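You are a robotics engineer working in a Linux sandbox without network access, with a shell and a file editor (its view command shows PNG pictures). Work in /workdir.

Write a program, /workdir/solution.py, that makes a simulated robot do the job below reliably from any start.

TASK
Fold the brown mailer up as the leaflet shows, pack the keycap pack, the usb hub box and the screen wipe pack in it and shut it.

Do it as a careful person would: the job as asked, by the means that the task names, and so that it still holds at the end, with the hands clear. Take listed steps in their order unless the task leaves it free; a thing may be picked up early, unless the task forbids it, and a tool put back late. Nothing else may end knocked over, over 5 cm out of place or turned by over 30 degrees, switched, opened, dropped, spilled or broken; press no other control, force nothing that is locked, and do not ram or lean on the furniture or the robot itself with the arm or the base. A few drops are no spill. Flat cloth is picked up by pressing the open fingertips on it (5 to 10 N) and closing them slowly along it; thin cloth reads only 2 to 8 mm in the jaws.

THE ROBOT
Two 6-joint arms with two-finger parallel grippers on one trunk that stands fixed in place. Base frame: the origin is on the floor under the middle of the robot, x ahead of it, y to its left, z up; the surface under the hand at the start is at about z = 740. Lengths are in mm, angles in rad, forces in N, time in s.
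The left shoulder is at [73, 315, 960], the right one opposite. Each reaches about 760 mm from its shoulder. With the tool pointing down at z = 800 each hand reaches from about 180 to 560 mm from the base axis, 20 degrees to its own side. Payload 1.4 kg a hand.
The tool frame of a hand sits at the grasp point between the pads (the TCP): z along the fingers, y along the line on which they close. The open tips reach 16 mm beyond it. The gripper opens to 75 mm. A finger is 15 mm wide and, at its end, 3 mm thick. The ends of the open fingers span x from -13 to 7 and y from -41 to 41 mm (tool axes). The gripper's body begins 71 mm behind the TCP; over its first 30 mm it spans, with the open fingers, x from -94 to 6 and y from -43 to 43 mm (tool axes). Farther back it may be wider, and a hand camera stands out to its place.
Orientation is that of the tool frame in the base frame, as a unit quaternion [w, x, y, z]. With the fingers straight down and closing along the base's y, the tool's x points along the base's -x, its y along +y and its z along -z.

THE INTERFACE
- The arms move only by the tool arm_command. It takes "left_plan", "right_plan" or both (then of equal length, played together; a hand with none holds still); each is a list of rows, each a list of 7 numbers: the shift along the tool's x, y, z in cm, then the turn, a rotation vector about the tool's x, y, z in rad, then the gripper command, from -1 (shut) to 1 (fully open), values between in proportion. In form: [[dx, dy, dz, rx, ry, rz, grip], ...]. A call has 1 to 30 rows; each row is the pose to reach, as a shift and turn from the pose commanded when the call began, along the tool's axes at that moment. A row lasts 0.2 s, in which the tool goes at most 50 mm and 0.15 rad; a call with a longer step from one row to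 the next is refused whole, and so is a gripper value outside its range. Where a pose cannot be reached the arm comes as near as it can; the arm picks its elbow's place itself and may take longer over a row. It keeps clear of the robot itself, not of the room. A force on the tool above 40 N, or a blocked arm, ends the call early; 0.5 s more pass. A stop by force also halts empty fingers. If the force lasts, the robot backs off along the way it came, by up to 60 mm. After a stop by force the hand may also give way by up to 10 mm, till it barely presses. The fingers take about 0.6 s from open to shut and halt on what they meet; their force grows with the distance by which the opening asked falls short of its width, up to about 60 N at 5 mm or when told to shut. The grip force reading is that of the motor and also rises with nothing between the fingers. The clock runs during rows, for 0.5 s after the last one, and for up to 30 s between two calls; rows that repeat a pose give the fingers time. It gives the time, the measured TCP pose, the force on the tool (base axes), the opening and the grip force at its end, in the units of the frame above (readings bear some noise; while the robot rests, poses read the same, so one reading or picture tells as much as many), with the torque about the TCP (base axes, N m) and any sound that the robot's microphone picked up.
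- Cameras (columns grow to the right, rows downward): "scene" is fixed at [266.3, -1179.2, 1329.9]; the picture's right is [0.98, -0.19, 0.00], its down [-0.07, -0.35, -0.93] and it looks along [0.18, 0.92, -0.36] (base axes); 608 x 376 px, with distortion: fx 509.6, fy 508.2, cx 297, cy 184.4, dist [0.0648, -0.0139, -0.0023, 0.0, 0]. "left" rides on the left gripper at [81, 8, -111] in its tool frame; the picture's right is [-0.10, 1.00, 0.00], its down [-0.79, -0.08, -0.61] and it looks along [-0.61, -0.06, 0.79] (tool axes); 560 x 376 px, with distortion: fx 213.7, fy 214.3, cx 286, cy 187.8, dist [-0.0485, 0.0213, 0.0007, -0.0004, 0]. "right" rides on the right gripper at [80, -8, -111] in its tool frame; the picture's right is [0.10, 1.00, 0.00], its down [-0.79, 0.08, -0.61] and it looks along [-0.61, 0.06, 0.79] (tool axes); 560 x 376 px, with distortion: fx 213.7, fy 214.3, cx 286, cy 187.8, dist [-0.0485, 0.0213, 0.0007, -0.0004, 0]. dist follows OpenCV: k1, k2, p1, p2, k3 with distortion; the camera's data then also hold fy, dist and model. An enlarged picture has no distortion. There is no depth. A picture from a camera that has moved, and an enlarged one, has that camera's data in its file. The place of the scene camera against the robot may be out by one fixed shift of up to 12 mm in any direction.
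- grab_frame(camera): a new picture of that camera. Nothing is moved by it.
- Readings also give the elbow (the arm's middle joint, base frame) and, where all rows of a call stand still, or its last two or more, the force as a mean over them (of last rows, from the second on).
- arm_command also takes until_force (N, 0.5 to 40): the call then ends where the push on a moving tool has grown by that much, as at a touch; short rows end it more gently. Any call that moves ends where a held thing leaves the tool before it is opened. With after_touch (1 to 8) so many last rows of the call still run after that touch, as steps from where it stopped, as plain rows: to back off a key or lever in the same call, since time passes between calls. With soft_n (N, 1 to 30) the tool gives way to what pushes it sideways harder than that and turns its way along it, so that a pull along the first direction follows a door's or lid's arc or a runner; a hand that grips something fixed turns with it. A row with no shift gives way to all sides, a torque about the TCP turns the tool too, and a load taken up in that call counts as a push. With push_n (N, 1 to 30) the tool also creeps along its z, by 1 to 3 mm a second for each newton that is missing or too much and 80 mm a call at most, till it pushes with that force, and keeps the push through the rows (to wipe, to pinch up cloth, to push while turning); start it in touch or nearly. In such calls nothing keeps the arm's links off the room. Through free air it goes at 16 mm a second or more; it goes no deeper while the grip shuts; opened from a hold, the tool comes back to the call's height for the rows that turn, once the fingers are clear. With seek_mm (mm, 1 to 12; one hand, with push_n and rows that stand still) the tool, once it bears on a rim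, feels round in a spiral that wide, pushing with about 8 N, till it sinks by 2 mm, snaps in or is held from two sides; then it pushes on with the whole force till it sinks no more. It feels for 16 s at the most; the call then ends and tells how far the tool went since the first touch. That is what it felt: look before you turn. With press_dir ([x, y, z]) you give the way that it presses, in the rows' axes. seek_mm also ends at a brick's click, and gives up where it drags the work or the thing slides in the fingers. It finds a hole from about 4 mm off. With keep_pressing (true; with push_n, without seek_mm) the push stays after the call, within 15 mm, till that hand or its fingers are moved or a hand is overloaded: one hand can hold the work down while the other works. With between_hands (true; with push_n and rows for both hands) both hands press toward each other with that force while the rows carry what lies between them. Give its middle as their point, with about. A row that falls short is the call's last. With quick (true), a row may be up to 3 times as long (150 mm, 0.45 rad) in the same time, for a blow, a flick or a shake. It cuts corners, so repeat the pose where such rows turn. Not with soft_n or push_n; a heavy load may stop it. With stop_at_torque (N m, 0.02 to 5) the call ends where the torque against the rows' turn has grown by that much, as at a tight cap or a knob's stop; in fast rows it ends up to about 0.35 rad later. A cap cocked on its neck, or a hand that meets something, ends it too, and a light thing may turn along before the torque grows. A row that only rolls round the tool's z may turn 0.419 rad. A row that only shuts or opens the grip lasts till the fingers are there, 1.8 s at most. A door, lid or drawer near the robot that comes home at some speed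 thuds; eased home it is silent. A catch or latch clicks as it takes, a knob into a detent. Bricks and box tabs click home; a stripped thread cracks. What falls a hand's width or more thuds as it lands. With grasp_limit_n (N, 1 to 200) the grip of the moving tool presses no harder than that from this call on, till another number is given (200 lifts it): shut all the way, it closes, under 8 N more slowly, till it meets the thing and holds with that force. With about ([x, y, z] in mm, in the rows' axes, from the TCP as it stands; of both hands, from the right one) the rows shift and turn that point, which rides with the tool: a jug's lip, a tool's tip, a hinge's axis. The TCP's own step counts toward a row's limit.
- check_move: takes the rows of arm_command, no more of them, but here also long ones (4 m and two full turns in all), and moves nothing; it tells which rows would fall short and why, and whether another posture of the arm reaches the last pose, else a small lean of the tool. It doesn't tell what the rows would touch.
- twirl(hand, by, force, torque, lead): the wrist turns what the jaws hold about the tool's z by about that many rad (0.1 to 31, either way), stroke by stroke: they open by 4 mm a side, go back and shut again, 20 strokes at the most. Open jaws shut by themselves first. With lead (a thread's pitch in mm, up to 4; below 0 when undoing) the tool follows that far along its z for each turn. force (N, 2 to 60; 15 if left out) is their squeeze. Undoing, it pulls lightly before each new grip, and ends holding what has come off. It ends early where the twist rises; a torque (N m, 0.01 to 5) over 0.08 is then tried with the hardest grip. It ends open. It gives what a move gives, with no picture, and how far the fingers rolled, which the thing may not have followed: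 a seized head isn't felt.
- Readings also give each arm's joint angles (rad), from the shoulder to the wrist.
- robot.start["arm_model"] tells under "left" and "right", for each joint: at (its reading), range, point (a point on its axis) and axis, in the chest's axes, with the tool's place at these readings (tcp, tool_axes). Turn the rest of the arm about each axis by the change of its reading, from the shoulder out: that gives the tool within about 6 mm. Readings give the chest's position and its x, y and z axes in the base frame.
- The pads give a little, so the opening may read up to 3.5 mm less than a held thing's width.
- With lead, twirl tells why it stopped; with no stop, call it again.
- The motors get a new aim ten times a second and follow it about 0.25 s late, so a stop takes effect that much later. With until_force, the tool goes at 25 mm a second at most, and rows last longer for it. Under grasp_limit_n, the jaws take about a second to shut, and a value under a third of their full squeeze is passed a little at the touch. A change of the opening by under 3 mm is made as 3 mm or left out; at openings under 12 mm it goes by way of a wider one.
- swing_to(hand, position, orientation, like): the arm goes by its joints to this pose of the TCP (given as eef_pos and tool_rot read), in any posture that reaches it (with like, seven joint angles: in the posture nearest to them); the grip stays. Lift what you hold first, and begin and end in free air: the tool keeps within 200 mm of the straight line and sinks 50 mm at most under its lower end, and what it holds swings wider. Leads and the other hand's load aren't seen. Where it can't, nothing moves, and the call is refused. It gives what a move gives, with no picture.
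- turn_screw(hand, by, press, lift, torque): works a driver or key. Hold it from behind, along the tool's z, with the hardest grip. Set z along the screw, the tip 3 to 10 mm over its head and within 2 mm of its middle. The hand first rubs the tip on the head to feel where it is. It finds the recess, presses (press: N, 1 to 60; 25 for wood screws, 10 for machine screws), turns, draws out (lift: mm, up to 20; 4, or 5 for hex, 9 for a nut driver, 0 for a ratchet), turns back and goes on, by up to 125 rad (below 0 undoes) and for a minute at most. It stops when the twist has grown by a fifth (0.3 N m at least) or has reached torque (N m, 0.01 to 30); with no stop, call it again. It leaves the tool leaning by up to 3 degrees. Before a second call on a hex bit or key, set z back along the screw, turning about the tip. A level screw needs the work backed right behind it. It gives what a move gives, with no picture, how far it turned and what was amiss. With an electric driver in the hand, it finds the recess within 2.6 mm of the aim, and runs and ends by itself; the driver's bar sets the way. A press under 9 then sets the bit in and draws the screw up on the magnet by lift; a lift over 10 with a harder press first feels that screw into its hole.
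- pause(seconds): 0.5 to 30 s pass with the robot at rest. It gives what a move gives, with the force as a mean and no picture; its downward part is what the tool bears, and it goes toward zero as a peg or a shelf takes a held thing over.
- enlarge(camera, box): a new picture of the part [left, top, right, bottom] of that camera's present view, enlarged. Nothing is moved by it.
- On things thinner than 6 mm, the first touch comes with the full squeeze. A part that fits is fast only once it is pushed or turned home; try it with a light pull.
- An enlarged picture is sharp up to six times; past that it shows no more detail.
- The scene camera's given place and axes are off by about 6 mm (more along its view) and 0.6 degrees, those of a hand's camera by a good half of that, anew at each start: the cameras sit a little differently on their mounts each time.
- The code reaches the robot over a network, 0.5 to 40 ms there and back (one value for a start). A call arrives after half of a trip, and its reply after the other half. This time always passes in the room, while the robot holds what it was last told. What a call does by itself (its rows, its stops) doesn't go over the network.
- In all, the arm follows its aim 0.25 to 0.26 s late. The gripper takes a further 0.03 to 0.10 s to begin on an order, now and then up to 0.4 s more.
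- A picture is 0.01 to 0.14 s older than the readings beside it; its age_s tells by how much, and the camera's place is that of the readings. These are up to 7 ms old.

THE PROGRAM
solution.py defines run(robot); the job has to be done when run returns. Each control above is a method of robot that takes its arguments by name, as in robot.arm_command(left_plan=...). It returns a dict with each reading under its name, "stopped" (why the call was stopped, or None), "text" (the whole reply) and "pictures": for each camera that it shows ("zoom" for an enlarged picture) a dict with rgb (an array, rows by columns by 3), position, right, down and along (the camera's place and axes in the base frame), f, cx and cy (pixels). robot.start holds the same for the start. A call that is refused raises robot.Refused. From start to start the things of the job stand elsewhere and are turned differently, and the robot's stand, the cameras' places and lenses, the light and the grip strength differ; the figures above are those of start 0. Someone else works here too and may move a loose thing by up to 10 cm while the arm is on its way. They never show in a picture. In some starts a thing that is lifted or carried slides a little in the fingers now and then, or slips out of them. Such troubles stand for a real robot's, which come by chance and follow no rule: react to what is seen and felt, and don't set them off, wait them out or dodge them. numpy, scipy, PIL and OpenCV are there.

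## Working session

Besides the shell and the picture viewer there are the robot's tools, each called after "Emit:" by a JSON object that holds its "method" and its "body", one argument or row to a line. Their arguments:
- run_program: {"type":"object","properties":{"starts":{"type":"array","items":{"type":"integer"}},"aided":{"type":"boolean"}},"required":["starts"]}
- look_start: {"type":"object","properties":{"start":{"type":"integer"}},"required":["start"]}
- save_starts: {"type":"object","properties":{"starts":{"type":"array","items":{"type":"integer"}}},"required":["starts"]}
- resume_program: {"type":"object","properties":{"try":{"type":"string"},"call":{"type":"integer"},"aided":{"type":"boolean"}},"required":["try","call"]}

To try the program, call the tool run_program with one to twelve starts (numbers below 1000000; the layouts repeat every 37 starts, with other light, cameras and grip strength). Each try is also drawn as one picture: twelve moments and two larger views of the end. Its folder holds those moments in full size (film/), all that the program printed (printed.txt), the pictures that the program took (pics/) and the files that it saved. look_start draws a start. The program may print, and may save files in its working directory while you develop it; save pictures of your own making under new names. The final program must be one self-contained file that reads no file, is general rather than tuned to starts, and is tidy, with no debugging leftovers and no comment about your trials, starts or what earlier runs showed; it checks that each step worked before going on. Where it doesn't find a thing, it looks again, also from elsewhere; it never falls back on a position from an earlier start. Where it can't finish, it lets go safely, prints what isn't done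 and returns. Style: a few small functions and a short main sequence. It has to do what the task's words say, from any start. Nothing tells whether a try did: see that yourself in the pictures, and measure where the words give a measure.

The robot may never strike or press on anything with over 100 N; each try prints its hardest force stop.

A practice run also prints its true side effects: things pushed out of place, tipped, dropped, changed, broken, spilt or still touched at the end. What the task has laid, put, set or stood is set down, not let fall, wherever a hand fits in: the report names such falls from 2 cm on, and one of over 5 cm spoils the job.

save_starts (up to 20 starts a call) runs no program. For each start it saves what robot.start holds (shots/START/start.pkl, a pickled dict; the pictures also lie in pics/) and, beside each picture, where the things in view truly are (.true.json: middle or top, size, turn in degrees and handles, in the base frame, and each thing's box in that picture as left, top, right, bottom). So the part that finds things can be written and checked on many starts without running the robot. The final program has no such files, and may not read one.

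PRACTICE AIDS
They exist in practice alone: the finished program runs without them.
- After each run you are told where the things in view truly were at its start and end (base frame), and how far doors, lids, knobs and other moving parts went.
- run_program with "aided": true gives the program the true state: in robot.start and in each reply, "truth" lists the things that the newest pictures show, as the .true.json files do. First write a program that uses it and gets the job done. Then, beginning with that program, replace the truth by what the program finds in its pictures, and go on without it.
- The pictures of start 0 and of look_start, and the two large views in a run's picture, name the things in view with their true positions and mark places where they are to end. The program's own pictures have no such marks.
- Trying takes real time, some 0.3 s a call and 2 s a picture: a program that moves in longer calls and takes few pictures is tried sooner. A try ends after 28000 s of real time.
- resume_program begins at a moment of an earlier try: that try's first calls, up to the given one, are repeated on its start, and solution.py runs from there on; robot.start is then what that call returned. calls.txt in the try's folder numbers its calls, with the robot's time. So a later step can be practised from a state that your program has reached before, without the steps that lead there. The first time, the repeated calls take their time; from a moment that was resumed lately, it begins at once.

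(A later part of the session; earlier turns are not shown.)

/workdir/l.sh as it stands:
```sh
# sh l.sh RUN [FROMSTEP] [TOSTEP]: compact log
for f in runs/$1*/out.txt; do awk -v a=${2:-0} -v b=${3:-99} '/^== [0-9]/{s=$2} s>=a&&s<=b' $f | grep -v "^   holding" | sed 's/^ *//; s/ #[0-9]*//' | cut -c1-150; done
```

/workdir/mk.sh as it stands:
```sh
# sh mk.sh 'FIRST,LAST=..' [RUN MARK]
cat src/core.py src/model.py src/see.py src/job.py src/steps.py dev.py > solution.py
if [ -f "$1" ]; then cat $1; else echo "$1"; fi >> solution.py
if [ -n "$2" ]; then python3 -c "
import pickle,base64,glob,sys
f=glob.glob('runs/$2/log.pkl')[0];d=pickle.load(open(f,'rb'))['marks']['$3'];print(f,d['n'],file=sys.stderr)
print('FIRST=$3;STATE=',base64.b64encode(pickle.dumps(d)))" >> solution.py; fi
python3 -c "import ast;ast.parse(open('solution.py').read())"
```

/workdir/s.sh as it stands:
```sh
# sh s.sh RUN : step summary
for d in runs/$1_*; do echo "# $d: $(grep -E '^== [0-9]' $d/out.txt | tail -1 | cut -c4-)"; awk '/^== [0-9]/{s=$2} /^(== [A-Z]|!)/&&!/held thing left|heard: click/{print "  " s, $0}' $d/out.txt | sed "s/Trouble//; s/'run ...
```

```bash
cd /workdir && cat src/see.py dev.py; tail -c 300 solution.py | cut -c1-200
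```

```text
# ------------------------------------------------------------------ seeing

FINGER_OUTLINE = np.array([(-30, 1.2, -11), (-7, .3, 16), (6, .2, 16.9), (6, 3.3, 18.3), (6, 8.2, -9.5), (6, 25.5, -51)])


def grown(mask, size):
    return cv2.dilate(np.uint8(mask), np.ones((size, size))) > 0


def shrunk(mask, size):
    return ~grown(~mask, size)


class View:
    """A picture sorted by colour, and the place of its camera."""

    def __init__(self, picture):
        self.focal = np.array([picture["f"], picture.get("fy", picture["f"])])
        self.middle = np.array([picture["cx"], picture["cy"]])
        u, _, vt = np.linalg.svd(np.array([picture["right"], picture["down"], picture["along"]]).T)
        self.eye, self.axes = np.array(picture["position"], float), u @ vt
        lens = np.r_[np.c_[np.diag(self.focal), self.middle], [[0, 0, 1]]]
        maps = cv2.initUndistortRectifyMap(lens, np.array(picture.get("dist", np.zeros(5)), float), None, lens,
                                           picture["rgb"].shape[1::-1], cv2.CV_32F)
        rgb = cv2.remap(np.float32(picture["rgb"]) + 2, *maps, cv2.INTER_LINEAR, borderMode=cv2.BORDER_REPLICATE)
        self.sort_colours(cv2.GaussianBlur(rgb, (0, 0), .7))

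    def sort_colours(self, rgb):
        plain = rgb[rgb[..., 0] < 1.22 * rgb[..., 2]]
        black, light = np.percentile(plain[:, 1], (8, 60))
        white = np.median(plain[plain[:, 1] >= light], 0)
        rgb = rgb * (white[1] / white)
        self.grey, vivid = rgb.mean(2), np.ptp(rgb, axis=2)
        rg, gb = np.log(rgb[..., 0] / rgb[..., 1]), np.log(rgb[..., 1] / rgb[..., 2])
        hues = {"brown": (rg + gb > .27) & (gb < 2.8 * rg), "yellow": (gb > .55) & (gb > 2.8 * rg) & (rg > 0),
                "green": (rg < -.22) & (gb > .05), "blue": (rg < -.15) & (gb < -.25)}
        cores = {name: shrunk(hue & (vivid > 8), 2) for name, hue in hues.items()}
        cores["brown"] &= ~grown(shrunk(cores["yellow"], 3), 9)
        strong = vivid > .45 * cv2.dilate(vivid, np.ones((7, 7)))
        self.masks = {name: core | (grown(core, 5) & strong) for name, core in cores.items()}
        dark = (self.grey < 2.2 * black) & ~cores["brown"]
        self.masks["robot"] = grown(shrunk(dark, 6), 10)
        self.masks["brown"] |= dark & grown(cores["brown"], 9)
        self.background = ~np.any(list(self.masks.values()), 0)

    def card(self):
        """What is brown, but for small patches, such as the leaflet's drawings, and all that lies close to them."""
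        _, labels, stats, _ = cv2.connectedComponentsWithStats(np.uint8(self.masks["brown"]))
        small = (stats[:, 4] > 25) & (stats[:, 4] < min(2500, .2 * stats[1:, 4].max(initial=0)))
        return self.masks["brown"] & ~self.masks["robot"] & ~grown(small[labels] & ~self.masks["robot"], 45)

    def project(self, points):
        d = (points - self.eye) @ self.axes
        return self.middle + self.focal * d[..., :2] / np.maximum(d[..., 2:], 1)

    def silhouette(self, faces):
        """How much of each pixel these polygons cover."""
        height, width = self.grey.shape
        canvas = np.zeros((2 * height, 2 * width), np.uint8)
        for face in faces:
            if ((face - self.eye) @ self.axes[:, 2]).min() < 10:
                face = np.linspace(face, np.roll(face, -1, 0), 20, axis=1).reshape(-1, 3)
                face = face[(face - self.eye) @ self.axes[:, 2] > 10]
            if len(face):
                cv2.fillPoly(canvas, [np.int32(self.project(face) * 32 + 8.5)], 255, shift=4)
        return cv2.resize(canvas, (width, height), interpolation=cv2.INTER_AREA) / np.float32(255)


class Fit:
    """Fits the numbers of a model, which gives polygons for them, to what has one colour in some views."""

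    def __init__(self, views, colour, model, expected, spreads):
        self.model, self.expected, self.spreads = model, np.array(expected, float), np.array(spreads, float)
        self.x, self.views = self.expected.copy(), views
        self.seen = [np.float32(view.card() if colour == "brown" else view.masks[colour]) for view in views]
        self.known = [seen + view.background for view, seen in zip(views, self.seen)]

    def misfit(self, x, coarse):
        faces, parts = self.model(x), [(x - self.expected) / self.spreads]
        for view, seen, known in zip(self.views, self.seen, self.known):
            image = (view.silhouette(faces) - seen) * known
            for _ in range(coarse):
                image = cv2.pyrDown(image) * 1.4
            parts.append(image.ravel())
        return np.concatenate(parts)

    def scan(self, index, values):
        trials = [self.x]
        for value in values:
            trials.append(self.x.copy())
            trials[-1][index] = value
        self.x = min(trials, key=lambda x: np.square(self.misfit(x, 2)).sum())

    def refine(self, levels):
        for coarse in levels:
            steps = np.eye(len(self.x)) * .4 * 2 ** coarse
            slopes = np.array([self.misfit(self.x + step, coarse) - self.misfit(self.x - step, coarse) for step in steps])
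            self.covariance = 4 * steps @ np.linalg.inv(slopes @ slopes.T) @ steps
            way = np.linalg.solve(slopes @ slopes.T, slopes @ self.misfit(self.x, coarse)) @ steps * 2
            self.x = min((self.x - share * way for share in (0, .5, 1, 2, 4)),
                         key=lambda x: np.square(self.misfit(x, coarse)).sum())
        return self.x

    def agreement(self):
        """The share of the model's outline along which the colour is seen to end, and the pixels that bear it out."""
        good = bad = 0
        for view, seen in zip(self.views, self.seen):
            shape = view.silhouette(self.model(self.x)) > .5
            inner, outer = shrunk(shape, 5) & ~shrunk(shape, 7), grown(shape, 7) & ~grown(shape, 5)
            good += seen[inner].sum()
            bad += view.background[inner].sum() + seen[outer].sum()
        return good / (good + bad + 20)


def locate(thing, views):
    """Puts the thing where it best fits a patch of its colour on the table; tells whether there is one."""
    best = least = .7
    for view in views:
        _, _, stats, middles = cv2.connectedComponentsWithStats(np.uint8(view.masks[thing.colour]))
        for patch in 1 + np.argsort(-stats[1:, 4])[:3]:
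            ray = view.axes @ np.r_[(middles[patch] - view.middle) / view.focal, 1]
            x, y, _ = view.eye + ray * (TABLE + 8 - view.eye[2]) / min(ray[2], -.01)
            area = view.silhouette(thing.moved((x, y, 0)).faces()).sum()
            if not (150 < x < 800 and abs(y) < 720 and .25 * area < stats[patch, 4] < 2.5 * area):
                continue
            fit = Fit([view], thing.colour, lambda place: thing.moved(place).faces(), (x, y, 0), (200, 200, 500))
            size = int(np.log2(area) / 2) - 2
            fit.refine([size] * 3)
            fit.scan(2, range(-90, 90, 12))
            fit.refine(np.repeat(range(size, 0, -1), 2))
            if fit.agreement() > best:
                best = fit.agreement()
                thing.put(*fit.x)
    return best > least


def fit_mailer(mailer, views, creases):
    """Sees anew where the mailer stands, how its walls and lid lean, and how far these creases are folded."""
    folds = mailer.folds
    spreads = {name: .3 if folds["inner", LEFT] > 80 else 5 for name in ("front", "back") if folds[name] > 5}
    spreads.update({name: 4 for name, before in (("lid", "back"), ("tuck", "tuck")) if folds[before] > 30})
    spreads.update({("back ear", side): 5 for side in (LEFT, RIGHT) if folds["back"] > 60 > folds["back ear", side] + 50})
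    spreads.update(dict.fromkeys(creases, 20))
    indices = [3 + list(spreads).index(name) for name in creases]
    for reach, levels in ((5, (3, 2)), (80, (5, 5, 4, 4, 4, 3, 3, 2))):
        fit = Fit(views, "brown", lambda x: mailer.moved(x[:3], folds={**folds, **dict(zip(spreads, x[3:]))}).faces(),
                  [*mailer.place, *map(folds.get, spreads)], [reach, reach, reach / 2, *spreads.values()])
        for some in (levels, (2, 1, 1)):
            fit.scan(indices, product(range(0, 100, 23), repeat=len(indices)))
            for index in indices:
                fit.scan(index, range(-28, 120, 7))
            fit.refine(some)
        if fit.agreement() > .75:
            mailer.put(*fit.x[:3])
            return folds.update(zip(spreads, fit.x[3:]))
    raise Trouble("the mailer does not look as expected")


def is_packed(pack, mailer, view):
    """Whether the pack's colour is seen inside the box."""
    inside = mailer.world([(u, v, 15) for u, v in mirrored([(-50, 80), (50, 80)])])
    return (view.silhouette([inside]) * view.masks[pack.colour]).sum() > 150


def table_edge(views, farthest):
    """How far ahead the table begins: the last line across the views at which the ground changes in brightness."""
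    xs = np.arange(200, max(farthest, 230), 2.0)
    grid = np.stack(np.broadcast_arrays(xs[:, None], np.arange(-240, 241, 4), TABLE), -1)
    ground = np.hstack([map_coordinates(np.where(shrunk(view.background, 5), np.log(view.grey), np.nan).T,
                                        view.project(grid).transpose(2, 0, 1), order=1, cval=np.nan) for view in views])
    rises = np.ma.masked_invalid(ground[4:] - ground[:-4])
    return xs[:-4][(abs(np.ma.median(rises, 1).filled(0)) > .09) & (rises.count(1) > 20)].max(initial=xs[0])


def fit_mount(picture, p, R, width):
    """The hand camera's place and turn in the tool frame, from the outline of the open fingers."""
    view = View(picture)
    eye, axes = R.T @ (view.eye - p), R.T @ view.axes
    outline = FINGER_OUTLINE + [0, width / 2, 0]
    shares = [np.linspace(*s) for s in ((.1, .8, 6), (.15, .7, 5), (.4, .6, 5), (.15, .85, 8), (.1, .7, 10))]
    rim = np.array([(a + (b - a) * s, unit(b - a)) for a, b, some in zip(outline, outline[1:], shares) for s in some])
    points, along = np.vstack([rim, rim * [1, -1, 1]]).transpose(1, 0, 2)

    def pixels(nudge, where=points):
        view.eye, view.axes = eye + nudge[:3], rotation(nudge[3:] / 200) @ axes
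        return view.project(where)
    nudge = np.zeros(6)
    for reach in (10, 6, 3, 2):
        out = unit((pixels(nudge, points + along / 5) - pixels(nudge))[:, ::-1] * np.repeat([(1, -1), (-1, 1)], len(rim), 0))
        found, rise = steepest_rise(np.log(view.grey + 8) * 50 if reach > 2 else view.grey, pixels(nudge), out, reach)
        nudge = least_squares(lambda x: np.r_[((pixels(x) - found) * out).sum(1)[rise > 6], x[:3] / 10, x[3:] / 4.7],
                              nudge, loss="cauchy", f_scale=max(.5, reach / 5)).x
    return np.r_[eye + nudge[:3], rotvec(rotation(nudge[3:] / 200) @ axes)]


def steepest_rise(image, pixels, ways, reach):
    """Where the image rises most steeply within `reach` pixels along each way, and by how much."""
    steps = np.arange(-reach - 1, reach + 1.01, .25)
    values = map_coordinates(image.T, (pixels + steps[:, None, None] * ways).T, order=1, mode="nearest")
    rises, steps = values[:, 8:] - values[:, :-8], steps[4:-4]
    best = rises.max(1)
    weights = np.clip(rises - .6 * best[:, None], 0, None) * (abs(steps - steps[rises.argmax(1), None]) < 2) + 1e-9
    offsets = weights @ steps / weights.sum(1)
    return pixels + offsets[:, None] * ways, best * (abs(offsets) < reach - .3)
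# ---- development harness
import pickle, base64, traceback, time, sys, types, io, zlib
np.set_printoptions(precision=1,suppress=True,linewidth=200)
NAME={'front wall':'front','back wall':'back','lid':'lid','tuck flap':'tuck'};SHORT=dict(front='F',back='B',lid='Lid',tuck='T')
for _s,_k in((1,'left'),(-1,'right')):
    for _a,_b,_c in(('front ear','front ear','fe'),('back ear','back ear','be'),('outer wall','outer','o'),('wall top','top','t'),('inner wall','inner','i'),('lid wing','wing','w')): NAME[_k+' '+_a]=(_b,_s);SHORT[_b,_s]=_k[0]+_c
def true_mailer(T,fresh):
    m=T['brown mailer'];an=[np.radians(m['yaw']+90)]
    for k,o in(('front wall',90),('back wall',-90),('left outer wall',0),('right outer wall',180)):
        if k in fresh and 'fake' not in T[k]: an+=[np.arctan2(T[k]['axis'][1],T[k]['axis'][0])-np.radians(o)]*2
    r=Mailer(*m['centre'][:2],np.degrees(np.angle(np.exp(2j*np.array(an)).sum())/2));r.folds.update({v:float(T[k]['now']) for k,v in NAME.items() if k in T});return r
def I(x): return str(np.round(x).astype(int).tolist()).replace(',','')
class Spy:
    def __init__(s,r):
        s.r=r;s.start=r.start;s.Refused=r.Refused;s.n=0;s.f=open('out.txt','w');s.T={};s.fresh=set();s.log=[];s.marks={};s.tag='';s.kw={};s.job=None;s.last=r.start;s.old={};s.moves=[];s.looks=[]
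        s.seen(r.start)
        if 'scene' in r.start.get('pictures',{}): s.scene={k:v for k,v in r.start['pictures']['scene'].items() if k!='rgb'}
    def seen(s,r):
        if r.get('truth'):
            d={t['name'].replace('brown mailer ',''):t for t in r['truth']};s.T.update(d);s.fresh=set(d)
            for w,sg in(('back',1),('front',-1)):
                for sd,k in((1,'left'),(-1,'right')):
                    if w+' wall' not in d and f'{k} {w} ear' in d:
                        a=np.array(d[f'{k} {w} ear']['axis'])*sd;s.T[w+' wall']=dict(s.T.get(w+' wall',{}),now=np.degrees(np.arctan2(a[2]*sg,np.hypot(*a[:2])*np.sign(a[0]))),fake=1);s.fresh.add(w+' wall')
    def P(s,*a): print(*a,file=s.f,flush=True)
    def __getattr__(s,name):
        def call(**kw):
            r=getattr(s.r,name)(**kw);s.n+=1;s.seen(r);s.kw=kw
            if 't' in r and 'left_width' in r: s.last=r
            if r.get('stopped'): s.P('! STOPPED',s.n,r['stopped'][:110])
            for l in r['text'].split('\n'):
                if name=='arm_command' and l.strip() and not l.startswith(('t:','left_','right_','left joints','right joints','chest','stopped','truth','stops so')): s.P('!',s.n,l[:200])
            for k,p in (r.get('pictures') or {}).items():
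                if name in('grab_frame','enlarge'): s.log.append(dict(n=s.n,tag=s.tag,cam=kw['camera'],pic={**p,'rgb':cv2.imencode('.png',p['rgb'])[1]},T=dict(s.T),fresh=s.fresh,state=s.state()))
            return r
        return call
    def state(s):
        if s.job is None: return
        s.job.robot=None;b=zlib.compress(pickle.dumps(s.job));s.job.robot=s;return b
    def mark(s,name): s.marks[name]=dict(n=s.n,state=s.state(),scene=s.scene,T=dict(s.T))
    def zoom(s,P,half,tag=''):
        c=s.scene;d=np.array(P)-c['position'];z=d@c['along'];s.tag=tag
        x=c['cx']+c['f']*(d@c['right'])/z;y=c['cy']+c['f']*(d@c['down'])/z;h=c['f']*half/z
        s.enlarge(camera='scene',box=[int(v) for v in(max(0,x-1.6*h),max(0,y-h),min(608,x+1.6*h),min(376,y+h))]);s.tag=''
    def new(s,k,v):
        r='' if s.old.get(k)==v else v;s.old[k]=v;return r
    def place(s,x,y,turn):
        a,b=getattr(s.job,'gauge',(Thing(),Thing()));return np.r_[b.world(a.local(np.array([x,y,740])))[:2],turn-a.place[2]+b.place[2]]
    def packs(s):
        o='';m=s.job.mailer
        for p in s.job.packs:
            if p.name in s.fresh:
                t=s.T[p.name];q=s.place(*t['centre'][:2],t['yaw'])
                if s.new(p.name,str((t['centre'],t['yaw'],t.get('tilt')))): o+=f" {p.name[:3]}{I(m.local(np.r_[q[:2],t['centre'][2]]))}{(q[2]-m.place[2]+90)%180-90:.0f}/{t.get('tilt')}"
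        return o
    def st(s,tag=''):
        b=s.job;m=b.mailer
        o=f"{tag} #{s.n} "+' '.join(s.new(a.name,f"{a.name[0].upper()}{I(m.local(a.tip()))}e{I(m.axes.T@(a.tip()-a.aim.tip))}w{a.width:.{int(7<a.width<13)}f}"+(f"f{s.last[a.name+'_contact_force'][2]:.0f}" if a.name+'_plan' in s.kw and s.last[a.name+'_contact_force'][2]>8 else '')) for a in b.arms)
        if 'brown mailer' in s.fresh: t=s.T['brown mailer'];o+=s.new('M',f" M{I(s.place(*true_mailer(s.T,s.fresh).place)-m.place)}"+(f"/{t.get('tilt')}" if t.get('tilt') else ''))
        o+=' '+' '.join(s.new(k,f"{SHORT[NAME[k]]}={round(s.T[k]['now'],1 if tag=='press' and 'wall' in k and k[0] in 'lr' else None)}") for k in sorted(s.fresh) if k in NAME and (abs(s.T[k]['now'])>1.6 or k in s.old))
        s.P('   '+' '.join((o+s.packs()).split()))
def _wrap(cls,name,after):
    f=getattr(cls,name)
    def g(*a,**k):
        try: return f(*a,**k)
        finally: after(*a,**k)
    setattr(cls,name,g)
def _caller():
    f=sys._getframe(2)
    while f.f_code.co_name in('g','fine','go','travel','follow','<genexpr>','<lambda>'): f=f.f_back
    return f.f_code.co_name
def _went(b,ways,step=8,**k):
    f=sys._getframe(2)
    if f.f_code.co_name=='follow' and _caller() not in FINE: pass
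    elif step<30 or _caller() not in('look','search','survey','inspect','slide','holding'): S.st(_caller())
    for a in ways:
        if not a.aim.push.any(): S.moves.append((a.side,step,_caller(),a.q,a.wanted,a.command,a.drive))
def _agree(f,_=Fit.agreement): S.agree=_(f);return S.agree
def _looked(b,*c,hands=(),**k):
    m=b.mailer;o=f"look {len(hands) and hands[0].name[0]} #{S.n} {I(m.place)} a={S.agree:.2f}"
    t=true_mailer(S.T,S.fresh) if S.T else None
    if t: o+=f" err{m.place-S.place(*t.place)}"
    for n,a in m.folds.items():
        if S.new(('est',n),f'{a:.1f}') not in('','0.0') or (t and abs(t.folds[n]-a)>8): o+=f" {SHORT[n]}={a:.0f}"+(f"({t.folds[n]:.0f})" if t else '')
    S.P(' '+' '.join(o.split()));S.looks.append((S.n,c,len(hands) or 2))
def _locate(th,views,_=locate):
    r=_(th,views);t=S.T.get(th.name);o=''
    if t and r: e=th.place-S.place(*t['centre'][:2],t['yaw']);e[2]=(e[2]+90)%180-90;o=f'err{e}'
    S.P(f' locate #{S.n}',th.name[:6],r,I(th.place),o);return r
def hooks():
    global locate,let_go
    def let_go(b,_=let_go):
        e=sys.exc_info()[1]
        if e: S.P('== RETRY',repr(e),[f'{f.name}:{f.lineno}' for f in traceback.extract_tb(e.__traceback__) if f.name not in('g','fine','go','play','attempt')]);S.zoom(b.mailer.world((0,0,80)),200,'fail')
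        _(b)
    def fine(b,ways,step=8,_=Body.go,**k):
        name=_caller()
        if name not in FINE or step==30: return _(b,ways,step,**k)
        for i,aims in enumerate(zip(*ways.values())):
            if i: S.st(' .')
            _(b,{a:[x] for a,x in zip(ways,aims)},step,**k)
    Body.go=fine
    _wrap(Body,'go',_went);_wrap(Body,'follow',lambda *a,**k:S.st(_caller()));_wrap(Body,'wait',lambda b,t:t>1 and S.st('wait'));_wrap(Job,'look',_looked);Fit.agreement=_agree;locate=_locate
    _wrap(Arm,'learn',lambda a,m,c,_:S.P('  learn',a.name,m*np.repeat([1,1000],3),np.sqrt(np.diag(c))*np.repeat([1,1000],3),round(S.agree,2)))
class Unp(pickle.Unpickler):
    def find_class(s,m,n): return globals()[n] if not m.startswith(('numpy','builtins','copyreg')) and n in globals() else super().find_class(m,n)
def loads(b): return Unp(io.BytesIO(zlib.decompress(b))).load()
_m=types.ModuleType('sol');sys.modules['sol']=_m
for _k,_v in list(globals().items()):
    if isinstance(_v,type) and _v.__module__==Spy.__module__ and _v is not Spy: setattr(_m,_k,_v);_v.__module__='sol'
FIRST,LAST,TRIES,FINE=0,99,4,()
def run(robot):
    global S
    S=Spy(robot);hooks()
    try:
        if 'STATE' in globals():
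            d=pickle.loads(base64.b64decode(STATE));b=loads(d['state']);b.holder=None;[vars(a).setdefault('clicked',False) for a in b.arms];b.robot=S;S.n=d['n'];S.scene=d['scene'];S.T={**d['T'],**S.T} if S.T else {}
        else: b=Job(S)
        S.job=b
        if 'test' in globals(): return test(b)
        for i,(name,step,*args) in list(enumerate(steps(b)))[FIRST:LAST+1]:
            S.mark(str(i));S.P(f'== {i} {name} call {S.n} t={S.last["t"]:.0f}')
            step(b,*args) if TRIES==1 else attempt(b,step,*args)
            if i==0 and S.T: b.gauge=(true_mailer(S.T,S.fresh),Thing(*b.mailer.place));S.P(' sites',I(b.first_site),I(b.site),'edge',b.table_edge)
        S.mark(str(i+1));S.P(f'== END call {S.n} t={S.last["t"]:.0f}')
    except Exception as e:
        S.P('== FAIL',repr(e),[f'{f.name}:{f.lineno}' for f in traceback.extract_tb(e.__traceback__) if f.name!='g']);S.zoom(S.job.mailer.world((0,0,80)),200,'fail')
    finally: pickle.dump(dict(log=S.log,marks=S.marks,moves=S.moves,looks=S.looks),open('log.pkl','wb'))
RdlChHQHqQAAAAAABHwCQAAAAAAABHQI1wAAAAAABljAdoYW5kbGVzlF2UXZQoR0B6kAAAAAAAR8AkAAAAAAAAR0COEAAAAAAAZWGMBW1vdmVzlIwFdHVybnOUjARheGlzlF2UKEc/lHrhR64Ue0e/8AAAAAAAAEcAAAAAAAAAAGWMBXBpdm90lF2UKEdAepAAAAAAAE
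```

Emit:
{"method": "resume_program", "body": {
  "try": "084_start39",
  "call": 309,
  "aided": true
}}

```text
start 39: the program ran to its end; ended at 907 s after 169 calls; force stops 0; side effects: none; picture: runs/085_start39/film.png
truly, at the start (base frame, mm): brown mailer middle [394.0, -67.0, 741.0], turned -90.0 degrees; keycap pack middle [548.0, 165.0, 749.0], turned 105.0 degrees; brown mailer inside top [398.0, -67.0, 743.0], turned -90.0 degrees; usb hub box middle [361.0, 228.0, 749.0], turned -171.0 degrees; screen wipe pack middle [433.0, -435.0, 748.0], turned 17.0 degrees; brown mailer left front ear middle [308.0, 48.0, 741.0], turned to -0.0 degrees (shut 90.0, open 0.0); brown mailer left wall top middle [395.0, 92.0, 741.0], turned to 0.0 degrees (shut 90.0, open 0.0); brown mailer left outer wall middle [395.0, 58.0, 741.0], turned to -0.0 degrees (shut 90.0, open 0.0); brown mailer left inner wall middle [395.0, 127.0, 741.0], turned to 0.0 degrees (shut 90.0, open 0.0); brown mailer front wall middle [306.0, -67.0, 741.0], turned to 0.0 degrees (shut 90.0, open 0.0); brown mailer left back ear middle [481.0, 47.0, 741.0], turned to 0.0 degrees (shut 90.0, open 0.0); brown mailer right front ear middle [307.0, -182.0, 741.0], turned to -0.0 degrees (shut 90.0, open 0.0); brown mailer right outer wall middle [393.0, -192.0, 741.0], turned to -0.0 degrees (shut 90.0, open 0.0); brown mailer right wall top middle [393.0, -227.0, 741.0], turned to 0.0 degrees (shut 90.0, open 0.0); brown mailer back wall middle [482.0, -68.0, 741.0], turned to -0.0 degrees (shut 90.0, open 0.0); brown mailer right inner wall middle [393.0, -261.0, 741.0], turned to 0.0 degrees (shut 90.0, open 0.0)
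truly, at the end (base frame, mm): brown mailer middle [398.0, -8.0, 741.0], turned -88.0 degrees; keycap pack middle [539.0, 255.0, 749.0], turned 168.0 degrees; brown mailer inside top [402.0, -8.0, 743.0], turned -88.0 degrees; usb hub box middle [296.0, 309.0, 749.0], turned 126.0 degrees; screen wipe pack middle [433.0, -435.0, 748.0], turned 17.0 degrees; brown mailer left wall top middle [394.0, 82.0, 805.0], turned to 90.3 degrees (shut 90.0, open 0.0); brown mailer front wall middle [341.0, -10.0, 773.0], turned to 89.1 degrees (shut 90.0, open 0.0); brown mailer left inner wall middle [395.0, 78.0, 773.0], turned to 89.0 degrees (shut 90.0, open 0.0); brown mailer left outer wall middle [394.0, 85.0, 773.0], turned to 89.6 degrees (shut 90.0, open 0.0); brown mailer left lid wing middle [442.0, 75.0, 864.0], turned to 90.6 degrees (shut 90.0, open 0.0); brown mailer lid middle [467.0, -5.0, 858.0], turned to -14.1 degrees (shut 90.0, open 0.0); brown mailer back wall middle [454.0, -6.0, 773.0], turned to 90.2 degrees (shut 90.0, open 0.0); brown mailer right lid wing middle [448.0, -88.0, 864.0], turned to 91.1 degrees (shut 90.0, open 0.0); brown mailer tuck flap middle [459.0, -6.0, 930.0], turned to 62.3 degrees (shut 90.0, open 0.0); brown mailer right wall top middle [401.0, -98.0, 805.0], turned to 90.0 degrees (shut 90.0, open 0.0); brown mailer right front ear middle [369.0, -99.0, 772.0], turned to 89.5 degrees (shut 90.0, open 0.0)
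truly, parts that move: brown mailer left front ear turns from 90 (shut) to 0 (open) degrees: -0 at the start, -14.8 to 143.5 on the way, 89.5 at the end; brown mailer left wall top turns from 90 (shut) to 0 (open) degrees: 0 at the start, 0 to 91.2 on the way, 90.3 at the end; brown mailer left outer wall turns from 90 (shut) to 0 (open) degrees: -0 at the start, -0 to 90.4 on the way, 89.6 at the end; brown mailer left inner wall turns from 90 (shut) to 0 (open) degrees: 0 at the start, 0 to 106.5 on the way, 89 at the end; brown mailer front wall turns from 90 (shut) to 0 (open) degrees: 0 at the start, 0 to 142.1 on the way, 89.1 at the end; brown mailer left back ear turns from 90 (shut) to 0 (open) degrees: 0 at the start, -19.6 to 145.5 on the way, 89.5 at the end; brown mailer right front ear turns from 90 (shut) to 0 (open) degrees: -0 at the start, -14.8 to 141.6 on the way, 89.5 at the end; brown mailer right outer wall turns from 90 (shut) to 0 (open) degrees: -0 at the start, -0.1 to 90.4 on the way, 89.6 at the end
```

```bash
cd /workdir; sh s.sh 085; sh l.sh 085 9 11 | grep -E "^(==|latch|!|lean|tip|look)" | cut -c1-130
```

```text
# runs/085_start39: 11 fold the lid's flaps call 398 t=780
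 1   11 END call 478 t=907
== 9 roll the side walls in call 309 t=586
look l [395 3 1] a=0.91 err[2.2 3.3 0.4] F=84(85) B=72(69) Lid=3(6) lfe=76(85) lbe=87(86) rfe=86(84) rbe=88(85)
look r [392 -1 0] a=0.97 err[-1.9 1.4 -0. ] F=88(89) B=70(70) Lid=6(6) lfe=76(85)
tip_sideways L[-54 4 134]e[5 -17 -2]w3 R[-13 -300 179]e[-2 -1 -1]w0 M[3 -6 1]/43 rbe=84
tip_sideways L[-61 56 54]e[-2 3 0]w3 M[-5 4 0]/3 B=71 F=90
tip_sideways L[-59 54 45]e[-1 2 2]w3 M[-4 -1 0]
tip_sideways L[-62 53 43]e[-3 1 0]w3f24 F=91
look r [387 -1 0] a=0.95 err[-1.3 1.1 -0.1] F=90(91) B=70(71) Lid=7(6) lfe=76(85) ro=23(0)
lean_lid L[-57 53 43]e[-3 1 0]w3 R[86 -156 88]e[2 -1 -1]w40 M[1 -1 0] ro=21
lean_lid R[83 -83 87]e[-1 1 -2]w40
lean_lid R[84 -83 87]e[0 1 -2]w2 B=69 Lid=8
lean_lid R[74 -84 90]e[8 0 -1]w2 B=81 Lid=-11 ro=16
lean_lid L[-57 53 42]e[-3 0 -1]w3 R[55 -161 96]e[-6 -1 3]w30 M[0 -3 -1] B=86
look r [384 -2 -1] a=0.96 err[-2.9 2.1 -0.3] F=90(91) B=84(86) Lid=2(-0) lfe=76(85)
! STOPPED 350 stopped in row 24 (right hand): the held thing left the tool; the commanded pose is now the measured one
! 354 heard: click, click
latch_side L[-53 54 42]e[-2 1 -1]w3 R[3 -125 101]e[1 0 1]w30 ri=89 ro=90 rt=90
== 10 roll the side walls in call 359 t=694
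look r [388 -2 0] a=0.97 err[-1. 0.3 0. ] F=92(91) B=88(88) Lid=-0(-0) lfe=76(85) rfe=90(90) rbe=90(90) ro=90(90) rt=90(90) ri=90(
look l [398 0 0] a=0.94 err[ 1. -0.4 0.3] F=93(91) B=89(88) Lid=1(-0) lfe=76(85)
tip_sideways L[-22 300 179]e[-4 0 -1]w0 R[-63 -9 134]e[2 12 -1]w3 M[-2 -5 0]/45 lfe=86
tip_sideways R[-67 -54 57]e[-2 -2 4]w2 M[-8 -5 0]/4 lfe=85
tip_sideways R[-65 -51 46]e[-1 1 3]w2f9 M[-7 2 0]
tip_sideways R[-65 -50 45]e[-1 2 2]w3f23
look l [393 2 1] a=0.96 err[1.7 1.2 0.6] F=93(91) B=88(88) Lid=0(-0) lfe=76(85) lo=24(1)
! STOPPED 389 stopped in row 24 (left hand): the held thing left the tool; the commanded pose is now the measured one
! 393 heard: click, click
latch_side L[4 124 101]e[1 -1 1]w30 R[-60 -51 44]e[-1 2 1]w3 li=89 lo=90 lt=90 ri=89 ro=90 rt=90
== 11 fold the lid's flaps call 398 t=780
look r [391 2 0] a=0.97 err[-1. 1.1 0. ] F=90(91) B=89(89) Lid=1(-0) lfe=90(90) lbe=90(90) lo=90(90) lt=90(90) li=90(89)
look l [394 3 1] a=0.96 err[0.9 1.2 0. ] B=89(89) Lid=3(-0)
look l [395 1 0] a=0.96 err[ 0.1 -0.2 0.1] B=89(89) Lid=-14(-15) T=67(63)
look r [393 1 0] a=0.97 err[-1.7 -0.1 -0.1] F=90(89) Lid=-15(-15) T=64(63)
look l [393 1 1] a=0.96 err[-0.2 -0.5 0.3] Lid=-14(-15) T=62(63)
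look l [392 2 1] a=0.96 err[0.1 2.4 0.2] B=89(90) Lid=-12(-14) T=63(63) lw=83(91)
look l [393 3 1] a=0.96 err[1.2 2.5 0.4] B=89(90) Lid=-13(-14)
look r [393 0 1] a=0.96 err[-0.5 0.2 -0.3] B=89(90) Lid=-11(-14) T=62(62)
look r [391 3 0] a=0.96 err[-2. 2.7 -0.1] B=89(90) Lid=-14(-14) T=62(62) rw=87(91)
== END call 478 t=907
```

```bash
cd /workdir && mkdir -p old/v4 && cp src/* old/v4/ && sh mk.sh "LAST=15" && df -h /workdir | tail -1 && du -sh runs
```

```text
/dev/vda        252G  2.9G   79G   4% /
1.3G	runs
```

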